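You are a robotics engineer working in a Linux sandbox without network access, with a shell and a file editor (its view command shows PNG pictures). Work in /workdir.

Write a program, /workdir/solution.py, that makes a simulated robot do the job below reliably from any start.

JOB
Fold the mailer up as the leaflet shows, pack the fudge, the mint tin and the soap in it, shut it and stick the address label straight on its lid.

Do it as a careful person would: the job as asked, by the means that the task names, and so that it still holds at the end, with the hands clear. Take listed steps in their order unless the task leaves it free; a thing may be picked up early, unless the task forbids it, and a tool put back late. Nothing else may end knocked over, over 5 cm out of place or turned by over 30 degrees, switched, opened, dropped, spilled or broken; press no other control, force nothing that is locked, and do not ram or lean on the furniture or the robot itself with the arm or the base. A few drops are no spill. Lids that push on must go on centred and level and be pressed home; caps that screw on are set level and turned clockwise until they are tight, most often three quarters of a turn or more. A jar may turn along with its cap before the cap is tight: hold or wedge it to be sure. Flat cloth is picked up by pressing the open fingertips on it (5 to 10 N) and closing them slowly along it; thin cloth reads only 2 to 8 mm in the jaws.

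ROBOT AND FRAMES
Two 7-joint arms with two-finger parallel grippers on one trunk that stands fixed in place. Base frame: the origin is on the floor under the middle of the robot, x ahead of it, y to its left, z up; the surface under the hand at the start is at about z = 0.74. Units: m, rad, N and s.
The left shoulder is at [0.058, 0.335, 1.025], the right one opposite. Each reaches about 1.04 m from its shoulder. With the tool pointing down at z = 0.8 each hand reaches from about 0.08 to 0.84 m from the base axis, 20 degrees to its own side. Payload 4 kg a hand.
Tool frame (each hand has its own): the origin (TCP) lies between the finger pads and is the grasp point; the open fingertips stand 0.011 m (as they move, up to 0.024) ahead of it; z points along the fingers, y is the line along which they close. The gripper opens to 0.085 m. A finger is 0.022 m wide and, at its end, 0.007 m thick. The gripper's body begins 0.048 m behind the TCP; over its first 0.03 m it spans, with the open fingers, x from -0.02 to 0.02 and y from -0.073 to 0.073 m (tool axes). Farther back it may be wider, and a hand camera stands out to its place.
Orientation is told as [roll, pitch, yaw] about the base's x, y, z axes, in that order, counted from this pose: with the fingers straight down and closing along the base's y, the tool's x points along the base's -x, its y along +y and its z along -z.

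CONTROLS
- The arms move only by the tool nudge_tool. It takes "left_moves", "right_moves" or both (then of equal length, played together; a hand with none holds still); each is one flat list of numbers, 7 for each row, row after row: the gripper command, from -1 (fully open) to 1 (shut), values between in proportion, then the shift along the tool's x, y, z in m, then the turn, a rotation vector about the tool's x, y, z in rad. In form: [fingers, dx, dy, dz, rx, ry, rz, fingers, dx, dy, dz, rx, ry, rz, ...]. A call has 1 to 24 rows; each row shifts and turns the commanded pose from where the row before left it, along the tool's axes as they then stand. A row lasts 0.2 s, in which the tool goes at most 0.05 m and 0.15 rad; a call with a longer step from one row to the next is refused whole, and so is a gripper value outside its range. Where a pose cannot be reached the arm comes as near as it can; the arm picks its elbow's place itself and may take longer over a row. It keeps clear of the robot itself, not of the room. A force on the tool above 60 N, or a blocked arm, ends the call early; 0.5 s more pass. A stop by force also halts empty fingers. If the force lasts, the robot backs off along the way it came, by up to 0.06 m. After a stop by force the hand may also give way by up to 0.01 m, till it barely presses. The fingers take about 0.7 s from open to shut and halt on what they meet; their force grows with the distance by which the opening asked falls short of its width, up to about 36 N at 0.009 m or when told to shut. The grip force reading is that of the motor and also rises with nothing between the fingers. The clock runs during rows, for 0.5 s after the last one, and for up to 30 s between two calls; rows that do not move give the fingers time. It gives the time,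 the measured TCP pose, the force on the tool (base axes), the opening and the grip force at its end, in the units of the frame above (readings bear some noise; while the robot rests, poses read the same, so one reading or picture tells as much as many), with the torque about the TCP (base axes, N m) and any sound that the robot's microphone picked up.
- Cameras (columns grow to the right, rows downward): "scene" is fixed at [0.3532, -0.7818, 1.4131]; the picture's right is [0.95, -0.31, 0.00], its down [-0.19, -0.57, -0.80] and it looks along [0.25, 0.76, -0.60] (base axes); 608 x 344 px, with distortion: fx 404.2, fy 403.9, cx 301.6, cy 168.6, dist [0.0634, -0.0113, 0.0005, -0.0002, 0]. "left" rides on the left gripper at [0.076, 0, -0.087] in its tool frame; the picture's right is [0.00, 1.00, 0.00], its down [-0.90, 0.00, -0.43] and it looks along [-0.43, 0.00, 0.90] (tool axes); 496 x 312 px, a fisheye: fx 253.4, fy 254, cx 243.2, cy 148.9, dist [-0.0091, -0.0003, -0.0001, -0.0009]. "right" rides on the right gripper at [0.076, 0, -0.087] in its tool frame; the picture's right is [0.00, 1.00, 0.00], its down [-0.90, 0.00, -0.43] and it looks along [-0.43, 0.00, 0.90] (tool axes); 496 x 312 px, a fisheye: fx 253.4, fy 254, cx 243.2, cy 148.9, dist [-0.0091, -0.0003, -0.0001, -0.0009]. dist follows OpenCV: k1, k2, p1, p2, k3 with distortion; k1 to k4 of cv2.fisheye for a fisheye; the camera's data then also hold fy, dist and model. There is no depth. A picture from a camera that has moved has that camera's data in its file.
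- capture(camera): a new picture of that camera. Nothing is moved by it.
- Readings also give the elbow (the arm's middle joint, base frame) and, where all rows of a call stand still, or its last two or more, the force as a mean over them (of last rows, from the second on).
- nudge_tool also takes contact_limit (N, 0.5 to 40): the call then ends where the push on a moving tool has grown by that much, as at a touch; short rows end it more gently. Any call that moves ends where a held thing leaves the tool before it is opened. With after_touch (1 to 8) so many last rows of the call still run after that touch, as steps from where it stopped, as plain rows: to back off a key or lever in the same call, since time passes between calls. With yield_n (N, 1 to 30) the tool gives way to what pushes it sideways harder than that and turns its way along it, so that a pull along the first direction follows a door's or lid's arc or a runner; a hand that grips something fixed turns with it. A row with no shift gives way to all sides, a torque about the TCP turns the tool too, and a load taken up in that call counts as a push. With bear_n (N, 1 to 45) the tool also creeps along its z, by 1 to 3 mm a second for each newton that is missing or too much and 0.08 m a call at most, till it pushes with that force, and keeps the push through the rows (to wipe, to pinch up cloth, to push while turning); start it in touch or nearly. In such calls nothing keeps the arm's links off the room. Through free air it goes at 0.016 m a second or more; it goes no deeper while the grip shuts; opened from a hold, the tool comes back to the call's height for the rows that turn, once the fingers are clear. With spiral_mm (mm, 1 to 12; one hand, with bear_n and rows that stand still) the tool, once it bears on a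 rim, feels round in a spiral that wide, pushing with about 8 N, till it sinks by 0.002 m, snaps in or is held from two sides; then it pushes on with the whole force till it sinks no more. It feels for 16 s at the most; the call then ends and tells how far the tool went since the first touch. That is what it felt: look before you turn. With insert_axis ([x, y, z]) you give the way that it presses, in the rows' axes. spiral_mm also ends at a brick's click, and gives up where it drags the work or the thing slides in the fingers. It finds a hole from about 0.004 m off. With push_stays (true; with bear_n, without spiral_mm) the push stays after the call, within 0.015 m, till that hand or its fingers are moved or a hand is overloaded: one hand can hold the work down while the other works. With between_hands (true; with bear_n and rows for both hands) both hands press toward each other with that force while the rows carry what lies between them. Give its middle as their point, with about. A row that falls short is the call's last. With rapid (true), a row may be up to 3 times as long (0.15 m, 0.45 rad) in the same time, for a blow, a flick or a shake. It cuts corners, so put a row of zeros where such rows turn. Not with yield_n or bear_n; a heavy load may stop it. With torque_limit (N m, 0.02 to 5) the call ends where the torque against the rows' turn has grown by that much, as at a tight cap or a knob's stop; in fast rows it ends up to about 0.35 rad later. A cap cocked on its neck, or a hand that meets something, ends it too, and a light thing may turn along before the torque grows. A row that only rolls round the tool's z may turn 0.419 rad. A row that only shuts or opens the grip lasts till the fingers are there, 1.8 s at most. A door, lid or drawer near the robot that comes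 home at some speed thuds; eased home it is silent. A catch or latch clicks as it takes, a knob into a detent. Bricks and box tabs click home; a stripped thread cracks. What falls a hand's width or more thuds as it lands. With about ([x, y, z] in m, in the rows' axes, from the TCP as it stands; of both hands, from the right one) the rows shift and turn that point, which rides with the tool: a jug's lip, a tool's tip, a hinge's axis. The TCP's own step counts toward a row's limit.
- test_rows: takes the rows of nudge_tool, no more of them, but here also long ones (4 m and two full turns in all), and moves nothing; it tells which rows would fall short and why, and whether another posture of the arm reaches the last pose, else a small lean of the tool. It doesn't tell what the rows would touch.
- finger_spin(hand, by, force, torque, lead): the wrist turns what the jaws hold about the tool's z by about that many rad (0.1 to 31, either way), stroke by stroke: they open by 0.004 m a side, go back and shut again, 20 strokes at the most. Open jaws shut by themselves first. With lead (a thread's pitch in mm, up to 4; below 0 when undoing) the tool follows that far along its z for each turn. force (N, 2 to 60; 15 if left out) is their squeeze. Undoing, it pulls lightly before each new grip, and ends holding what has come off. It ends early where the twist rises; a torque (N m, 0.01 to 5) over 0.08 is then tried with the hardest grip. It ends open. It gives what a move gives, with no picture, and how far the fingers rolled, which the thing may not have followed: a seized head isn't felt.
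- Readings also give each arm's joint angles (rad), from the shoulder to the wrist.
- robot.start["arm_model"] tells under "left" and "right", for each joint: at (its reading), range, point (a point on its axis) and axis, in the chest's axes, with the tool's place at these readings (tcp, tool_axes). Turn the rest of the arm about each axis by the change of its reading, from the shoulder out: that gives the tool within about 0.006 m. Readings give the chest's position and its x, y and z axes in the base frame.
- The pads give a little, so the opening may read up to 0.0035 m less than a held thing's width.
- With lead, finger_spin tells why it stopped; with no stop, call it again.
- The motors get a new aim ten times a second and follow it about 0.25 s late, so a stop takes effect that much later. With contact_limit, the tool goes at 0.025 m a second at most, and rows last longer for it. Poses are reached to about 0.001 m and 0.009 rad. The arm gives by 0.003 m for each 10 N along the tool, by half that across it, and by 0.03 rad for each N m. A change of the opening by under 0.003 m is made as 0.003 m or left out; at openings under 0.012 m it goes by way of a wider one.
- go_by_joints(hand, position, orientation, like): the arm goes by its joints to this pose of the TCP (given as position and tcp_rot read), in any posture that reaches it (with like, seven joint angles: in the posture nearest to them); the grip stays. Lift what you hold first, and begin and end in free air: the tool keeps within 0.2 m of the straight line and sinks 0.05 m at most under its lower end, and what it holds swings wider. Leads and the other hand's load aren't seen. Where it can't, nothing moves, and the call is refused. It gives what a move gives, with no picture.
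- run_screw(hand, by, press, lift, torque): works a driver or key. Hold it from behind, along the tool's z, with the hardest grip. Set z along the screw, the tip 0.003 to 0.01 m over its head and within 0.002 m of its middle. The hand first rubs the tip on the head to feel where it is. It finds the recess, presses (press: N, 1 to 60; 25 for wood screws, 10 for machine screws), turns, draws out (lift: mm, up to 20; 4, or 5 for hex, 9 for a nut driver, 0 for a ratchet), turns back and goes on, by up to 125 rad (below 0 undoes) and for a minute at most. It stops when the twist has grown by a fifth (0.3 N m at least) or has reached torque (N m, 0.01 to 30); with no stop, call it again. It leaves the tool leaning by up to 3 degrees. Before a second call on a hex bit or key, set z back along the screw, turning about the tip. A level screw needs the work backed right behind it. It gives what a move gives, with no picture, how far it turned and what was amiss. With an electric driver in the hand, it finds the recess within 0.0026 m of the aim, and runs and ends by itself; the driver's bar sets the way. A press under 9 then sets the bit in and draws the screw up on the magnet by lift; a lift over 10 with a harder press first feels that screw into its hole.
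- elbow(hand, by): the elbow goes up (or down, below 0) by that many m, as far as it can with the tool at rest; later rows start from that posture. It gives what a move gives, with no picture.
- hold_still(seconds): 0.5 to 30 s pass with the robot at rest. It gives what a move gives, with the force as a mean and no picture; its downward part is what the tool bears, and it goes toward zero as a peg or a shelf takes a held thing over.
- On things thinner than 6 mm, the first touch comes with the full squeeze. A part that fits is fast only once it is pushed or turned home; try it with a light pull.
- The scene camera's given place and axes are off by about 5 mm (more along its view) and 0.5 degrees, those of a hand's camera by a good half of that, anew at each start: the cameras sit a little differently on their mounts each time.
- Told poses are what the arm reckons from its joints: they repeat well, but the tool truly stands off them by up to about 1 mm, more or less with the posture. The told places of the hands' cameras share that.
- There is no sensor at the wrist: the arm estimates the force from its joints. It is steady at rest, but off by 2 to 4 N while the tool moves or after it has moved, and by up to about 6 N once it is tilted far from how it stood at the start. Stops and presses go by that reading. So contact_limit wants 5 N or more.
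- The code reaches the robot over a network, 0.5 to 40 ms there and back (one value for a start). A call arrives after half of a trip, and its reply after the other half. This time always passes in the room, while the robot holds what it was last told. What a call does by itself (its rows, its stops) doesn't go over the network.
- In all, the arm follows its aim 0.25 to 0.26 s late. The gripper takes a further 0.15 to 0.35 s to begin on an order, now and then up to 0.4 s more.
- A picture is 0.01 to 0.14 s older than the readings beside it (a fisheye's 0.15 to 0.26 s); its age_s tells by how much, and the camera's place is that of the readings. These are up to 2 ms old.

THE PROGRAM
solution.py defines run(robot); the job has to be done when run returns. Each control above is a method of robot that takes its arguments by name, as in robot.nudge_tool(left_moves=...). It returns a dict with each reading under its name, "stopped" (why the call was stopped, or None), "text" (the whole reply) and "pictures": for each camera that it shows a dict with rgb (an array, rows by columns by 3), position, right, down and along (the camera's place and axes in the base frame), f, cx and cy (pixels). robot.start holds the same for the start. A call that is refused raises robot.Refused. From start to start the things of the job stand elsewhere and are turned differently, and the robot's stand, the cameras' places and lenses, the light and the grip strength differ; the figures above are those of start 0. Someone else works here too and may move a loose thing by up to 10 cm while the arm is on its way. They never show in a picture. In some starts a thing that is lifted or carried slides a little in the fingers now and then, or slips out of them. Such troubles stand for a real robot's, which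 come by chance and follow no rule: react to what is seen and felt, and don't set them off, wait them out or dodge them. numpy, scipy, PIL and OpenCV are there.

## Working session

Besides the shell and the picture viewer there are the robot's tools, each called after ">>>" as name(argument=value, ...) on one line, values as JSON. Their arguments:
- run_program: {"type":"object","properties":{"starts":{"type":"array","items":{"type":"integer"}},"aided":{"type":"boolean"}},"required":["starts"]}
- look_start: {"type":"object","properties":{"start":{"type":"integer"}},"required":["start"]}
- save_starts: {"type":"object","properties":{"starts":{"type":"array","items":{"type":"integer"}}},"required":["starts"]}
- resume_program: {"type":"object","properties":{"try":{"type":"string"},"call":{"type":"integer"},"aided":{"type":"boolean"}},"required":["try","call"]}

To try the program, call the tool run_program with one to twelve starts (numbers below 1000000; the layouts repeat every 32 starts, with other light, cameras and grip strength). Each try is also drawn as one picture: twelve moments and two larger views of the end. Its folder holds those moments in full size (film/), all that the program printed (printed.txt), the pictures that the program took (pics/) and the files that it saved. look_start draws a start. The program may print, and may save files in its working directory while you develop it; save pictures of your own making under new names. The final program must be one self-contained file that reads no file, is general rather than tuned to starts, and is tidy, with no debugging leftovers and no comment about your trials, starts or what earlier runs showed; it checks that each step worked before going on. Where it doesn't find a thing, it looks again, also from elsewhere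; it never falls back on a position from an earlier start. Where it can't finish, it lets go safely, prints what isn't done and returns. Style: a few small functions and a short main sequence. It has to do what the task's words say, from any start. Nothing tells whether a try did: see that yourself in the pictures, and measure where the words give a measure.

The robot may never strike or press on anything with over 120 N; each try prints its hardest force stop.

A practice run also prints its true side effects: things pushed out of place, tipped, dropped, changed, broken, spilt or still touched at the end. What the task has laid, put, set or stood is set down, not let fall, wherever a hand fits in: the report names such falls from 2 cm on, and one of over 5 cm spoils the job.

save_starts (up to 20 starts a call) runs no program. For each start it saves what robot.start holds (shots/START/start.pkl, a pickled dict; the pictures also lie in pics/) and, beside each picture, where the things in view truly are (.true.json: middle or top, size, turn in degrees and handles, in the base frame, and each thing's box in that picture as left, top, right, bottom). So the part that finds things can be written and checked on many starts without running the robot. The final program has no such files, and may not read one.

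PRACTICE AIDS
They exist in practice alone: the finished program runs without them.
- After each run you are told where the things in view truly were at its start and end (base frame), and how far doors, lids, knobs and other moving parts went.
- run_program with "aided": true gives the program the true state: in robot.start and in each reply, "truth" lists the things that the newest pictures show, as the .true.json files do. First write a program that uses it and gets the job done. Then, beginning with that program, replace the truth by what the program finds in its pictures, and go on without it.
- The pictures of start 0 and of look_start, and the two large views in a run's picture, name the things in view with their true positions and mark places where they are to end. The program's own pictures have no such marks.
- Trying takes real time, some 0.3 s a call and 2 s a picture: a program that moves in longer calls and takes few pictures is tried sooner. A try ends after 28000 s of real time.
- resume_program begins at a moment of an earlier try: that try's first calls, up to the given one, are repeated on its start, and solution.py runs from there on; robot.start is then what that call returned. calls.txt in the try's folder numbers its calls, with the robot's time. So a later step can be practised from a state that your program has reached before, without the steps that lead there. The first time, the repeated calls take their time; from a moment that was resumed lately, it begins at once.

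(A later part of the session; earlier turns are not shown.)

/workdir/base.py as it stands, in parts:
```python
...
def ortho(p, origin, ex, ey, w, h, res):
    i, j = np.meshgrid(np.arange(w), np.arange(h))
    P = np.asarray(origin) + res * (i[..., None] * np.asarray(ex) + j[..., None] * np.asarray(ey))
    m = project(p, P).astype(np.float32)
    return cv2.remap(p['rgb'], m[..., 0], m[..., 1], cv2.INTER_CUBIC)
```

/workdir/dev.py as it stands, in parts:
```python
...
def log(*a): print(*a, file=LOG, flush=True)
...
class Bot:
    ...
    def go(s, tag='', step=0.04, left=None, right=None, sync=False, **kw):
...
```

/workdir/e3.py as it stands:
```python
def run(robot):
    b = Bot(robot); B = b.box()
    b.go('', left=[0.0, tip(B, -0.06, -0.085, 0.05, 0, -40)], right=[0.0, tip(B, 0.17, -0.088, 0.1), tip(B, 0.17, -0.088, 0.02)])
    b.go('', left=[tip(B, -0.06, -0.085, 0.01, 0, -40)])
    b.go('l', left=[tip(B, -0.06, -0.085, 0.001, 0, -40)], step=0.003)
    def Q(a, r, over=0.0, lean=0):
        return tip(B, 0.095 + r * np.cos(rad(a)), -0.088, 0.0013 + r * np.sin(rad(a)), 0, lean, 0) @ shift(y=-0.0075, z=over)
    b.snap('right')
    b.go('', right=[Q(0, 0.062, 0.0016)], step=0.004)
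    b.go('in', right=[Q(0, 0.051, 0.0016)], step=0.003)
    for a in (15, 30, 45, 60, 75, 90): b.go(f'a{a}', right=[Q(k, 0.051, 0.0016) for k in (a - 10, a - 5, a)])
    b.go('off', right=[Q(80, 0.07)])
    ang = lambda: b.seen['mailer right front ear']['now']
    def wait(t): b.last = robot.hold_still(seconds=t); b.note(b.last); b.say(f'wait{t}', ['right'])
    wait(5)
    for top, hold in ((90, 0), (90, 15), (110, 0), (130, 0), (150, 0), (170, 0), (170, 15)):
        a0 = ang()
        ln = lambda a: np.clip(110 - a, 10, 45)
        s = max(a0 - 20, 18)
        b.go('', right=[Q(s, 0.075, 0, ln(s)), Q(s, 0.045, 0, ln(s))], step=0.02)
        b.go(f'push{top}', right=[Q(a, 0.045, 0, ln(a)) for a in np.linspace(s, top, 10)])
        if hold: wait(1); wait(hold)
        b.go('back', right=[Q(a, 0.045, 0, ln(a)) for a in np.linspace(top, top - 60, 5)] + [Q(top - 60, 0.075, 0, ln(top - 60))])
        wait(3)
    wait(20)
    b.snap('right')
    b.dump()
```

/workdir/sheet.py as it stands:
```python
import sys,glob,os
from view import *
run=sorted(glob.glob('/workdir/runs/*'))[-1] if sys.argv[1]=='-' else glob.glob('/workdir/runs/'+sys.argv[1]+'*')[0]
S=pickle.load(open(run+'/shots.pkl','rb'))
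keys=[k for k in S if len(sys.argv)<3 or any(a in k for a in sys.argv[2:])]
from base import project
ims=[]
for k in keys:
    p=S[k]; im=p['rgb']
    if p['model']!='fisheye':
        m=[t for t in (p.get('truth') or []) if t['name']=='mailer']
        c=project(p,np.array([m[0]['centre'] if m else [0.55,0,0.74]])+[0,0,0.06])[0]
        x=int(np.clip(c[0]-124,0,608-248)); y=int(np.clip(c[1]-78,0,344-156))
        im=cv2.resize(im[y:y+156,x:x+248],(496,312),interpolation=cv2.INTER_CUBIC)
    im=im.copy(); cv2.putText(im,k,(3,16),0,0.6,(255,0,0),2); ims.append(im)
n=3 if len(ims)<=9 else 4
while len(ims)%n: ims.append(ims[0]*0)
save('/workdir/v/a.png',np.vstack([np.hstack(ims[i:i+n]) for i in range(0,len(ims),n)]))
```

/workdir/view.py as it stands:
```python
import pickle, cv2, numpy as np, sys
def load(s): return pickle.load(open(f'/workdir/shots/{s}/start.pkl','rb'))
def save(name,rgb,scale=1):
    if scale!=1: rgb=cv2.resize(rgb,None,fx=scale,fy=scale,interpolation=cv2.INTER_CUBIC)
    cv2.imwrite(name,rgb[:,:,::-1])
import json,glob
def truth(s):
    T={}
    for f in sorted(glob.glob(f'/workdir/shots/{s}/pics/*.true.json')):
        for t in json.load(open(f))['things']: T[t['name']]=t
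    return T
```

```bash
cd /workdir && python3 - <<'E'
s=open('e3.py').read()
s=s.replace("((90, 0), (90, 15), (110, 0), (130, 0), (150, 0), (170, 0), (170, 15))","((170, 0), (170, 2), (170, 5), (170, 12), (170, 30), (178, 5))")
s=s.replace("if hold: wait(1); wait(hold)","if hold: wait(hold)").replace("        wait(3)\n","").replace("    wait(20)\n","").replace("    wait(5)\n","")
s=s.replace("for a in (15, 30, 45, 60, 75, 90): b.go(f'a{a}', right=[Q(k, 0.051, 0.0016) for k in (a - 10, a - 5, a)])","b.go('a90', right=[Q(k, 0.051, 0.0016) for k in range(5,91,5)])")
open('e3.py','w').write(s)
E
./mk e3.py
```

```text
(no output)
```

>>> run_program(starts=[15,28,30,31,4], aided=true)

```text
start 15: the program ran to its end; ended at 110 s after 32 calls; force stops 0; side effects: post box front is still touched; picture: runs/009_start15/film.png
truly, at the start (base frame, m): mailer middle [0.496, 0.001, 0.741], turned -93.0 degrees; fudge middle [0.788, 0.176, 0.748], turned -34.0 degrees; mailer inside top [0.5, 0.0, 0.743], turned -93.0 degrees; mint tin middle [0.607, 0.335, 0.748], turned -76.0 degrees; soap middle [0.72, 0.339, 0.748], turned -93.0 degrees; address label middle [0.537, -0.445, 0.816], turned -80.0 degrees; mailer left inner wall middle [0.507, 0.209, 0.741], turned to 0.0 degrees (shut 90.0, open 0.0); mailer left wall top middle [0.505, 0.171, 0.741], turned to 0.0 degrees (shut 90.0, open 0.0); mailer left outer wall middle [0.503, 0.133, 0.741], turned to -0.0 degrees (shut 90.0, open 0.0); mailer left back ear middle [0.594, 0.117, 0.741], turned to 0.0 degrees (shut 90.0, open 0.0); mailer left front ear middle [0.41, 0.126, 0.741], turned to -0.0 degrees (shut 90.0, open 0.0); mailer right front ear middle [0.398, -0.116, 0.741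], turned to -0.0 degrees (shut 90.0, open 0.0); mailer right outer wall middle [0.49, -0.132, 0.741], turned to -0.0 degrees (shut 90.0, open 0.0); mailer right wall top middle [0.488, -0.17, 0.741], turned to 0.0 degrees (shut 90.0, open 0.0); mailer right inner wall middle [0.486, -0.207, 0.741], turned to 0.0 degrees (shut 90.0, open 0.0); mailer left lid wing middle [0.687, 0.104, 0.741], turned to 0.0 degrees (shut 90.0, open 0.0)
truly, at the end (base frame, m): mailer middle [0.497, 0.0, 0.742], turned -93.0 degrees; fudge middle [0.788, 0.176, 0.748], turned -34.0 degrees; mailer inside top [0.501, 0.0, 0.743], turned -93.0 degrees; mint tin middle [0.607, 0.335, 0.748], turned -76.0 degrees; soap middle [0.72, 0.339, 0.748], turned -93.0 degrees; address label middle [0.537, -0.445, 0.816], turned -80.0 degrees; mailer left front ear middle [0.411, 0.126, 0.742], turned to 0.0 degrees (shut 90.0, open 0.0); mailer right front ear middle [0.4, -0.083, 0.767], turned to 104.0 degrees (shut 90.0, open 0.0); mailer front wall middle [0.403, 0.005, 0.741], turned to -0.0 degrees (shut 90.0, open 0.0); mailer left outer wall middle [0.503, 0.133, 0.742], turned to 0.0 degrees (shut 90.0, open 0.0); mailer left wall top middle [0.505, 0.171, 0.742], turned to -0.0 degrees (shut 90.0, open 0.0); mailer right outer wall middle [0.49, -0.132, 0.742], turned to 0.0 degrees (shut 90.0, open 0.0); mailer left inner wall middle [0.507, 0.208, 0.742], turned to -0.0 degrees (shut 90.0, open 0.0); mailer right wall top middle [0.488, -0.17, 0.742], turned to -0.0 degrees (shut 90.0, open 0.0); mailer left back ear middle [0.595, 0.117, 0.742], turned to 0.0 degrees (shut 90.0, open 0.0); mailer right inner wall middle [0.486, -0.207, 0.742], turned to -0.0 degrees (shut 90.0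, open 0.0)
truly, parts that move: mailer left inner wall turns from 90 (shut) to 0 (open) degrees: 0 at the start, 0 to 0 on the way, -0 at the end; mailer left wall top turns from 90 (shut) to 0 (open) degrees: 0 at the start, 0 to 0 on the way, -0 at the end; mailer left outer wall turns from 90 (shut) to 0 (open) degrees: -0 at the start, -0 to -0 on the way, 0 at the end; mailer left back ear turns from 90 (shut) to 0 (open) degrees: 0 at the start, 0 to 0 on the way, 0 at the end; mailer left front ear turns from 90 (shut) to 0 (open) degrees: -0 at the start, -0 to -0 on the way, 0 at the end; mailer right front ear turns from 90 (shut) to 0 (open) degrees: -0 at the start, -0 to 172 on the way, 104 at the end; mailer right outer wall turns from 90 (shut) to 0 (open) degrees: -0 at the start, -0 to -0 on the way, 0 at the end; mailer right wall top turns from 90 (shut) to 0 (open) degrees: 0 at the start, 0 to 0 on the way, -0 at the end

start 28: the program ran to its end; ended at 108 s after 32 calls; force stops 0; side effects: post box front is still touched; picture: runs/009_start28/film.png
truly, at the start (base frame, m): mailer middle [0.549, -0.076, 0.741], turned -91.0 degrees; fudge middle [0.7, 0.194, 0.748], turned -53.0 degrees; mailer inside top [0.553, -0.076, 0.743], turned -91.0 degrees; mint tin middle [0.514, 0.283, 0.748], turned 151.0 degrees; soap middle [0.485, 0.404, 0.748], turned 100.0 degrees; address label middle [0.487, -0.401, 0.816], turned -122.0 degrees; mailer right outer wall middle [0.546, -0.209, 0.741], turned to -0.0 degrees (shut 90.0, open 0.0); mailer right front ear middle [0.454, -0.195, 0.741], turned to -0.0 degrees (shut 90.0, open 0.0); mailer right wall top middle [0.545, -0.247, 0.741], turned to 0.0 degrees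 (shut 90.0, open 0.0); mailer right inner wall middle [0.545, -0.284, 0.741], turned to 0.0 degrees (shut 90.0, open 0.0); mailer right back ear middle [0.639, -0.199, 0.741], turned to 0.0 degrees (shut 90.0, open 0.0); mailer front wall middle [0.456, -0.074, 0.741], turned to 0.0 degrees (shut 90.0, open 0.0); label feeder middle [0.515, -0.419, 0.777], turned -122.0 degrees; mailer left inner wall middle [0.554, 0.132, 0.741], turned to 0.0 degrees (shut 90.0, open 0.0); mailer back wall middle [0.643, -0.078, 0.741], turned to -0.0 degrees (shut 90.0, open 0.0); mailer left wall top middle [0.553, 0.095, 0.741], turned to 0.0 degrees (shut 90.0, open 0.0)
truly, at the end (base frame, m): mailer middle [0.549, -0.076, 0.742], turned -91.0 degrees; fudge middle [0.7, 0.194, 0.748], turned -53.0 degrees; mailer inside top [0.553, -0.076, 0.743], turned -91.0 degrees; mint tin middle [0.514, 0.283, 0.748], turned 151.0 degrees; soap middle [0.485, 0.404, 0.748], turned 100.0 degrees; address label middle [0.487, -0.401, 0.815], turned -122.0 degrees; mailer left front ear middle [0.46, 0.047, 0.742], turned to 0.0 degrees (shut 90.0, open 0.0); mailer right front ear middle [0.455, -0.162, 0.767], turned to 104.7 degrees (shut 90.0, open 0.0); mailer front wall middle [0.456, -0.074, 0.741], turned to -0.0 degrees (shut 90.0, open 0.0); mailer left outer wall middle [0.552, 0.057, 0.742], turned to 0.0 degrees (shut 90.0, open 0.0); mailer left wall top middle [0.553, 0.095, 0.742], turned to -0.0 degrees (shut 90.0, open 0.0); mailer right outer wall middle [0.546, -0.209, 0.742], turned to 0.0 degrees (shut 90.0, open 0.0); mailer right wall top middle [0.545, -0.247, 0.742], turned to -0.0 degrees (shut 90.0, open 0.0); mailer left inner wall middle [0.554, 0.132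, 0.742], turned to 0.0 degrees (shut 90.0, open 0.0); mailer right inner wall middle [0.544, -0.284, 0.742], turned to -0.0 degrees (shut 90.0, open 0.0); mailer left back ear middle [0.644, 0.043, 0.742], turned to 0.0 degrees (shut 90.0, open 0.0)
truly, parts that move: mailer right outer wall turns from 90 (shut) to 0 (open) degrees: -0 at the start, -0 to -0 on the way, 0 at the end; mailer right front ear turns from 90 (shut) to 0 (open) degrees: -0 at the start, -0 to 172 on the way, 104.7 at the end; mailer right wall top turns from 90 (shut) to 0 (open) degrees: 0 at the start, 0 to 0 on the way, -0 at the end; mailer right inner wall turns from 90 (shut) to 0 (open) degrees: 0 at the start, 0 to 0 on the way, -0 at the end; mailer right back ear turns from 90 (shut) to 0 (open) degrees: 0 at the start, 0 to 0 on the way, 0 at the end; mailer front wall turns from 90 (shut) to 0 (open) degrees: 0 at the start, 0 to 0 on the way, -0 at the end; mailer left inner wall turns from 90 (shut) to 0 (open) degrees: 0 at the start, 0 to 0 on the way, 0 at the end; mailer back wall turns from 90 (shut) to 0 (open) degrees: -0 at the start, -0 to -0 on the way, -0 at the end

start 30: the program ran to its end; ended at 113 s after 32 calls; force stops 0; side effects: post box front is still touched; picture: runs/009_start30/film.png
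truly, at the start (base frame, m): mailer middle [0.546, -0.055, 0.741], turned -82.0 degrees; fudge middle [0.715, 0.186, 0.748], turned -125.0 degrees; mailer inside top [0.55, -0.054, 0.743], turned -82.0 degrees; mint tin middle [0.699, 0.369, 0.748], turned -17.0 degrees; soap middle [0.481, 0.318, 0.748], turned 30.0 degrees; address label middle [0.62, -0.41, 0.816], turned -102.0 degrees; mailer right front ear middle [0.472, -0.188, 0.741], turned to -0.0 degrees (shut 90.0, open 0.0); mailer right outer wall middle [0.565, -0.186, 0.741], turned to -0.0 degrees (shut 90.0, open 0.0); mailer right wall top middle [0.571, -0.224, 0.741], turned to 0.0 degrees (shut 90.0, open 0.0); mailer right inner wall middle [0.576, -0.26, 0.741], turned to 0.0 degrees (shut 90.0, open 0.0); mailer front wall middle [0.454, -0.068, 0.741], turned to 0.0 degrees (shut 90.0, open 0.0); mailer right back ear middle [0.655, -0.161, 0.741], turned to 0.0 degrees (shut 90.0, open 0.0); mailer left inner wall middle [0.517, 0.151, 0.741], turned to 0.0 degrees (shut 90.0, open 0.0); mailer back wall middle [0.639, -0.041, 0.741], turned to -0.0 degrees (shut 90.0, open 0.0); mailer left wall top middle [0.522, 0.115, 0.741], turned to 0.0 degrees (shut 90.0, open 0.0); mailer right lid wing middle [0.746, -0.14, 0.741], turned to 0.0 degrees (shut 90.0, open 0.0)
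truly, at the end (base frame, m): mailer middle [0.547, -0.055, 0.742], turned -82.0 degrees; fudge middle [0.715, 0.186, 0.748], turned -125.0 degrees; mailer inside top [0.551, -0.055, 0.743], turned -82.0 degrees; mint tin middle [0.699, 0.369, 0.748], turned -17.0 degrees; soap middle [0.481, 0.318, 0.748], turned 30.0 degrees; address label middle [0.62, -0.41, 0.816], turned -102.0 degrees; mailer left front ear middle [0.438, 0.052, 0.742], turned to 0.0 degrees (shut 90.0, open 0.0); mailer front wall middle [0.454, -0.068, 0.741], turned to -0.0 degrees (shut 90.0, open 0.0); mailer right front ear middle [0.473, -0.188, 0.742], turned to 0.8 degrees (shut 90.0, open 0.0); mailer left outer wall middle [0.528, 0.076, 0.742], turned to 0.0 degrees (shut 90.0, open 0.0); mailer left wall top middle [0.523, 0.114, 0.742], turned to -0.0 degrees (shut 90.0, open 0.0); mailer right outer wall middle [0.566, -0.187, 0.742], turned to -0.0 degrees (shut 90.0, open 0.0); mailer left inner wall middle [0.517, 0.151, 0.742], turned to 0.0 degrees (shut 90.0, open 0.0); mailer right wall top middle [0.571, -0.224, 0.742], turned to -0.0 degrees (shut 90.0, open 0.0); mailer left back ear middle [0.621, 0.078, 0.742], turned to 0.0 degrees (shut 90.0, open 0.0); mailer right inner wall middle [0.576, -0.261, 0.742], turned to -0.0 degrees (shut 90.0, open 0.0)
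truly, parts that move: mailer right front ear turns from 90 (shut) to 0 (open) degrees: -0 at the start, -0 to 0.8 on the way, 0.8 at the end; mailer right outer wall turns from 90 (shut) to 0 (open) degrees: -0 at the start, -0 to -0 on the way, -0 at the end; mailer right wall top turns from 90 (shut) to 0 (open) degrees: 0 at the start, 0 to 0 on the way, -0 at the end; mailer right inner wall turns from 90 (shut) to 0 (open) degrees: 0 at the start, 0 to 0 on the way, -0 at the end; mailer front wall turns from 90 (shut) to 0 (open) degrees: 0 at the start, 0 to 0 on the way, -0 at the end; mailer right back ear turns from 90 (shut) to 0 (open) degrees: 0 at the start, 0 to 0 on the way, 0 at the end; mailer left inner wall turns from 90 (shut) to 0 (open) degrees: 0 at the start, 0 to 0 on the way, 0 at the end; mailer back wall turns from 90 (shut) to 0 (open) degrees: -0 at the start, -0 to -0 on the way, -0 at the end

start 31: the program ran to its end; ended at 110 s after 32 calls; force stops 0; side effects: post box front is still touched; picture: runs/009_start31/film.png
truly, at the start (base frame, m): mailer middle [0.521, 0.024, 0.741], turned -84.0 degrees; fudge middle [0.61, 0.47, 0.748], turned -145.0 degrees; mailer inside top [0.525, 0.024, 0.743], turned -84.0 degrees; mint tin middle [0.766, 0.346, 0.748], turned -19.0 degrees; soap middle [0.628, 0.313, 0.748], turned -59.0 degrees; address label middle [0.651, -0.248, 0.816], turned -116.0 degrees; mailer right front ear middle [0.442, -0.106, 0.741], turned to -0.0 degrees (shut 90.0, open 0.0); mailer left inner wall middle [0.5, 0.231, 0.741], turned to 0.0 degrees (shut 90.0, open 0.0); mailer right outer wall middle [0.535, -0.108, 0.741], turned to -0.0 degrees (shut 90.0, open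 0.0); mailer right wall top middle [0.539, -0.146, 0.741], turned to 0.0 degrees (shut 90.0, open 0.0); mailer right inner wall middle [0.543, -0.183, 0.741], turned to 0.0 degrees (shut 90.0, open 0.0); mailer left wall top middle [0.504, 0.194, 0.741], turned to 0.0 degrees (shut 90.0, open 0.0); mailer front wall middle [0.429, 0.014, 0.741], turned to 0.0 degrees (shut 90.0, open 0.0); mailer right back ear middle [0.626, -0.087, 0.741], turned to 0.0 degrees (shut 90.0, open 0.0); mailer left outer wall middle [0.508, 0.156, 0.741], turned to -0.0 degrees (shut 90.0, open 0.0); mailer left front ear middle [0.417, 0.135, 0.741], turned to -0.0 degrees (shut 90.0, open 0.0)
truly, at the end (base frame, m): mailer middle [0.522, 0.024, 0.742], turned -84.0 degrees; fudge middle [0.61, 0.47, 0.748], turned -145.0 degrees; mailer inside top [0.526, 0.024, 0.743], turned -84.0 degrees; mint tin middle [0.766, 0.346, 0.748], turned -19.0 degrees; soap middle [0.628, 0.313, 0.748], turned -59.0 degrees; address label middle [0.651, -0.248, 0.816], turned -116.0 degrees; mailer left front ear middle [0.418, 0.135, 0.742], turned to 0.0 degrees (shut 90.0, open 0.0); mailer right front ear middle [0.439, -0.073, 0.767], turned to 104.7 degrees (shut 90.0, open 0.0); mailer front wall middle [0.429, 0.015, 0.741], turned to -0.0 degrees (shut 90.0, open 0.0); mailer left outer wall middle [0.508, 0.156, 0.742], turned to 0.0 degrees (shut 90.0, open 0.0); mailer left wall top middle [0.504, 0.194, 0.742], turned to -0.0 degrees (shut 90.0, open 0.0); mailer right outer wall middle [0.535, -0.108, 0.742], turned to 0.0 degrees (shut 90.0, open 0.0); mailer left inner wall middle [0.501, 0.231, 0.742], turned to 0.0 degrees (shut 90.0, open 0.0); mailer right wall top middle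 [0.539, -0.146, 0.742], turned to -0.0 degrees (shut 90.0, open 0.0); mailer left back ear middle [0.601, 0.154, 0.742], turned to 0.0 degrees (shut 90.0, open 0.0); mailer right inner wall middle [0.543, -0.183, 0.742], turned to -0.0 degrees (shut 90.0, open 0.0)
truly, parts that move: mailer right front ear turns from 90 (shut) to 0 (open) degrees: -0 at the start, -0 to 172 on the way, 104.7 at the end; mailer left inner wall turns from 90 (shut) to 0 (open) degrees: 0 at the start, 0 to 0 on the way, 0 at the end; mailer right outer wall turns from 90 (shut) to 0 (open) degrees: -0 at the start, -0 to -0 on the way, 0 at the end; mailer right wall top turns from 90 (shut) to 0 (open) degrees: 0 at the start, 0 to 0 on the way, -0 at the end; mailer right inner wall turns from 90 (shut) to 0 (open) degrees: 0 at the start, 0 to 0 on the way, -0 at the end; mailer left wall top turns from 90 (shut) to 0 (open) degrees: 0 at the start, 0 to 0 on the way, -0 at the end; mailer front wall turns from 90 (shut) to 0 (open) degrees: 0 at the start, 0 to 0 on the way, -0 at the end; mailer right back ear turns from 90 (shut) to 0 (open) degrees: 0 at the start, 0 to 0 on the way, 0 at the end

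start 4: the program ran to its end; ended at 110 s after 32 calls; force stops 0; side effects: post box front is still touched; picture: runs/009_start4/film.png
truly, at the start (base frame, m): mailer middle [0.519, -0.041, 0.741], turned -99.0 degrees; fudge middle [0.629, 0.341, 0.748], turned -99.0 degrees; mailer inside top [0.523, -0.041, 0.743], turned -99.0 degrees; mint tin middle [0.685, 0.147, 0.748], turned -136.0 degrees; soap middle [0.506, 0.275, 0.748], turned -150.0 degrees; address label middle [0.658, -0.347, 0.816], turned -64.0 degrees; mailer right outer wall middle [0.499, -0.172, 0.741], turned to -0.0 degrees (shut 90.0, open 0.0); mailer right wall top middle [0.493, -0.209, 0.741], turned to 0.0 degrees (shut 90.0, open 0.0); mailer right back ear middle [0.591, -0.174, 0.741], turned to 0.0 degrees (shut 90.0, open 0.0); mailer right inner wall middle [0.487, -0.246, 0.741], turned to 0.0 degrees (shut 90.0, open 0.0); mailer right front ear middle [0.409, -0.146, 0.741], turned to -0.0 degrees (shut 90.0, open 0.0); mailer back wall middle [0.611, -0.055, 0.741], turned to -0.0 degrees (shut 90.0, open 0.0); mailer front wall middle [0.427, -0.026, 0.741], turned to 0.0 degrees (shut 90.0, open 0.0); mailer right lid wing middle [0.685, -0.18, 0.741], turned to 0.0 degrees (shut 90.0, open 0.0); mailer lid middle [0.702, -0.069, 0.741], turned to -0.0 degrees (shut 90.0, open 0.0); label feeder middle [0.688, -0.333, 0.777], turned -64.0 degrees
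truly, at the end (base frame, m): mailer middle [0.519, -0.041, 0.742], turned -99.0 degrees; fudge middle [0.629, 0.341, 0.748], turned -99.0 degrees; mailer inside top [0.523, -0.042, 0.743], turned -99.0 degrees; mint tin middle [0.685, 0.147, 0.748], turned -136.0 degrees; soap middle [0.506, 0.275, 0.748], turned -150.0 degrees; address label middle [0.658, -0.347, 0.816], turned -64.0 degrees; mailer left front ear middle [0.447, 0.093, 0.742], turned to 0.0 degrees (shut 90.0, open 0.0); mailer right front ear middle [0.414, -0.114, 0.767], turned to 104.0 degrees (shut 90.0, open 0.0); mailer front wall middle [0.427, -0.026, 0.741], turned to -0.0 degrees (shut 90.0, open 0.0); mailer left outer wall middle [0.54, 0.09, 0.742], turned to 0.0 degrees (shut 90.0, open 0.0); mailer left wall top middle [0.545, 0.128, 0.742], turned to -0.0 degrees (shut 90.0, open 0.0); mailer right outer wall middle [0.498, -0.172, 0.742], turned to 0.0 degrees (shut 90.0, open 0.0); mailer left inner wall middle [0.551, 0.165, 0.742], turned to 0.0 degrees (shut 90.0, open 0.0); mailer right wall top middle [0.492, -0.21, 0.742], turned to -0.0 degrees (shut 90.0, open 0.0); mailer left back ear middle [0.629, 0.065, 0.742], turned to -0.0 degrees (shut 90.0, open 0.0); mailer right inner wall middle [0.487, -0.247, 0.742], turned to -0.0 degrees (shut 90.0, open 0.0)
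truly, parts that move: mailer right outer wall turns from 90 (shut) to 0 (open) degrees: -0 at the start, -0 to -0 on the way, 0 at the end; mailer right wall top turns from 90 (shut) to 0 (open) degrees: 0 at the start, 0 to 0 on the way, -0 at the end; mailer right back ear turns from 90 (shut) to 0 (open) degrees: 0 at the start, 0 to 0 on the way, 0 at the end; mailer right inner wall turns from 90 (shut) to 0 (open) degrees: 0 at the start, 0 to 0 on the way, -0 at the end; mailer right front ear turns from 90 (shut) to 0 (open) degrees: -0 at the start, -0 to 172 on the way, 104 at the end; mailer back wall turns from 90 (shut) to 0 (open) degrees: -0 at the start, -0 to -0 on the way, -0 at the end; mailer front wall turns from 90 (shut) to 0 (open) degrees: 0 at the start, 0 to 0 on the way, -0 at the end; mailer right lid wing turns from 90 (shut) to 0 (open) degrees: 0 at the start, 0 to 0 on the way, 0 at the end
```

```bash
cd /workdir; for d in runs/009*; do echo $d; sed 's/ [rl]:e.*\] -[0-9.]* 0//' $d/log.txt | grep -v snap | tr '\n' ';'; echo; done
```

```text
runs/009_start15
l t6 ;in t9 ;a90 t14 Rfe=90;off t15 Rfe=45;push170 t20 Rfe=172;back t22 Rfe=88;push170 t27 Rfe=172;wait2 t30 Rfe=171;back t32 Rfe=98;push170 t36 Rfe=172;wait5 t42 Rfe=172;back t43 Rfe=103;push170 t48 Rfe=172;wait12 t60 Rfe=172;back t62 Rfe=104;push170 t66 Rfe=171;wait30 t97 Rfe=171;back t99 Rfe=104;push178 t103 Rfe=172;wait5 t108 Rfe=172;back t110 Rfe=104;real 145.53674030303955;
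runs/009_start28
l t6 ;in t9 ;a90 t13 Rfe=88;off t14 Rfe=42;push170 t19 Rfe=172;back t20 Rfe=90;push170 t25 Rfe=172;wait2 t28 Rfe=172;back t29 Rfe=100;push170 t34 Rfe=172;wait5 t39 Rfe=172;back t41 Rfe=104;push170 t45 Rfe=172;wait12 t58 Rfe=172;back t60 Rfe=104;push170 t64 Rfe=172;wait30 t94 Rfe=172;back t96 Rfe=104;push178 t100 Rfe=172;wait5 t106 Rfe=172;back t108 Rfe=105;real 182.33377361297607;
runs/009_start30
l t6 ;in t9 ;a90 t13 ;off t14 ;push170 t19 ;back t21 ;push170 t26 ;wait2 t29 ;back t31 ;push170 t36 ;wait5 t42 ;back t43 ;push170 t49 ;wait12 t61 ;back t63 ;push170 t68 ;wait30 t99 ;back t101 ;push178 t106 ;wait5 t112 ;back t113 ;real 166.91725993156433;
runs/009_start31
l t7 ;in t10 ;a90 t14 Rfe=90;off t14 Rfe=43;push170 t20 Rfe=172;back t22 Rfe=89;push170 t26 Rfe=172;wait2 t29 Rfe=171;back t31 Rfe=99;push170 t35 Rfe=172;wait5 t40 Rfe=172;back t43 Rfe=103;push170 t48 Rfe=172;wait12 t60 Rfe=171;back t62 Rfe=103;push170 t66 Rfe=172;wait30 t97 Rfe=171;back t99 Rfe=104;push178 t103 Rfe=172;wait5 t108 Rfe=172;back t110 Rfe=105;real 163.17705512046814;
runs/009_start4
l t6 ;in t9 ;a90 t13 Rfe=89;off t14 Rfe=43;push170 t20 Rfe=172;back t21 Rfe=90;push170 t27 Rfe=172;wait2 t29 Rfe=171;back t31 Rfe=99;push170 t36 Rfe=172;wait5 t41 Rfe=172;back t43 Rfe=103;push170 t47 Rfe=172;wait12 t60 Rfe=172;back t62 Rfe=104;push170 t66 Rfe=172;wait30 t96 Rfe=172;back t98 Rfe=104;push178 t102 Rfe=172;wait5 t108 Rfe=172;back t110 Rfe=104;real 164.07951521873474;
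```

```bash
cd /workdir
python3 -c "
from view import *; from base import *
res=0.005
out=[]
for s in range(32):
    d=load(s); best=None
    for k in ['scene','right','left']:
        im=ortho(d['pictures'][k],[1.25,0.9,0.74],[0,-1,0],[-1,0,0],360,210,res)
        f=im.astype(float)+1; sc=np.maximum((f[...,2]-f[...,0])/f.sum(2)*2*(f.sum(2)>120),0)
        if best is None: best=im.copy(); bs=sc
        else:
            m=(sc>bs)&(sc>0.1)|((best.sum(2)<60)&(im.sum(2)>60)); best[m]=im[m]; bs=np.maximum(bs,sc)
    for x in (0.4,0.9): cv2.line(best,(0,int((1.25-x)/res)),(360,int((1.25-x)/res)),(255,255,255),1)
    for y in (-0.6,0,0.6): cv2.line(best,(int((0.9-y)/res),0),(int((0.9-y)/res),210),(255,255,255),1)
    cv2.putText(best,str(s),(3,16),0,0.6,(255,0,0),2); out.append(best)
out+=[out[0]*0]*3
save('v/a.png',np.vstack([np.hstack(out[i*5:i*5+5]) for i in range(7)]))
"
```

```text
(no output)
```

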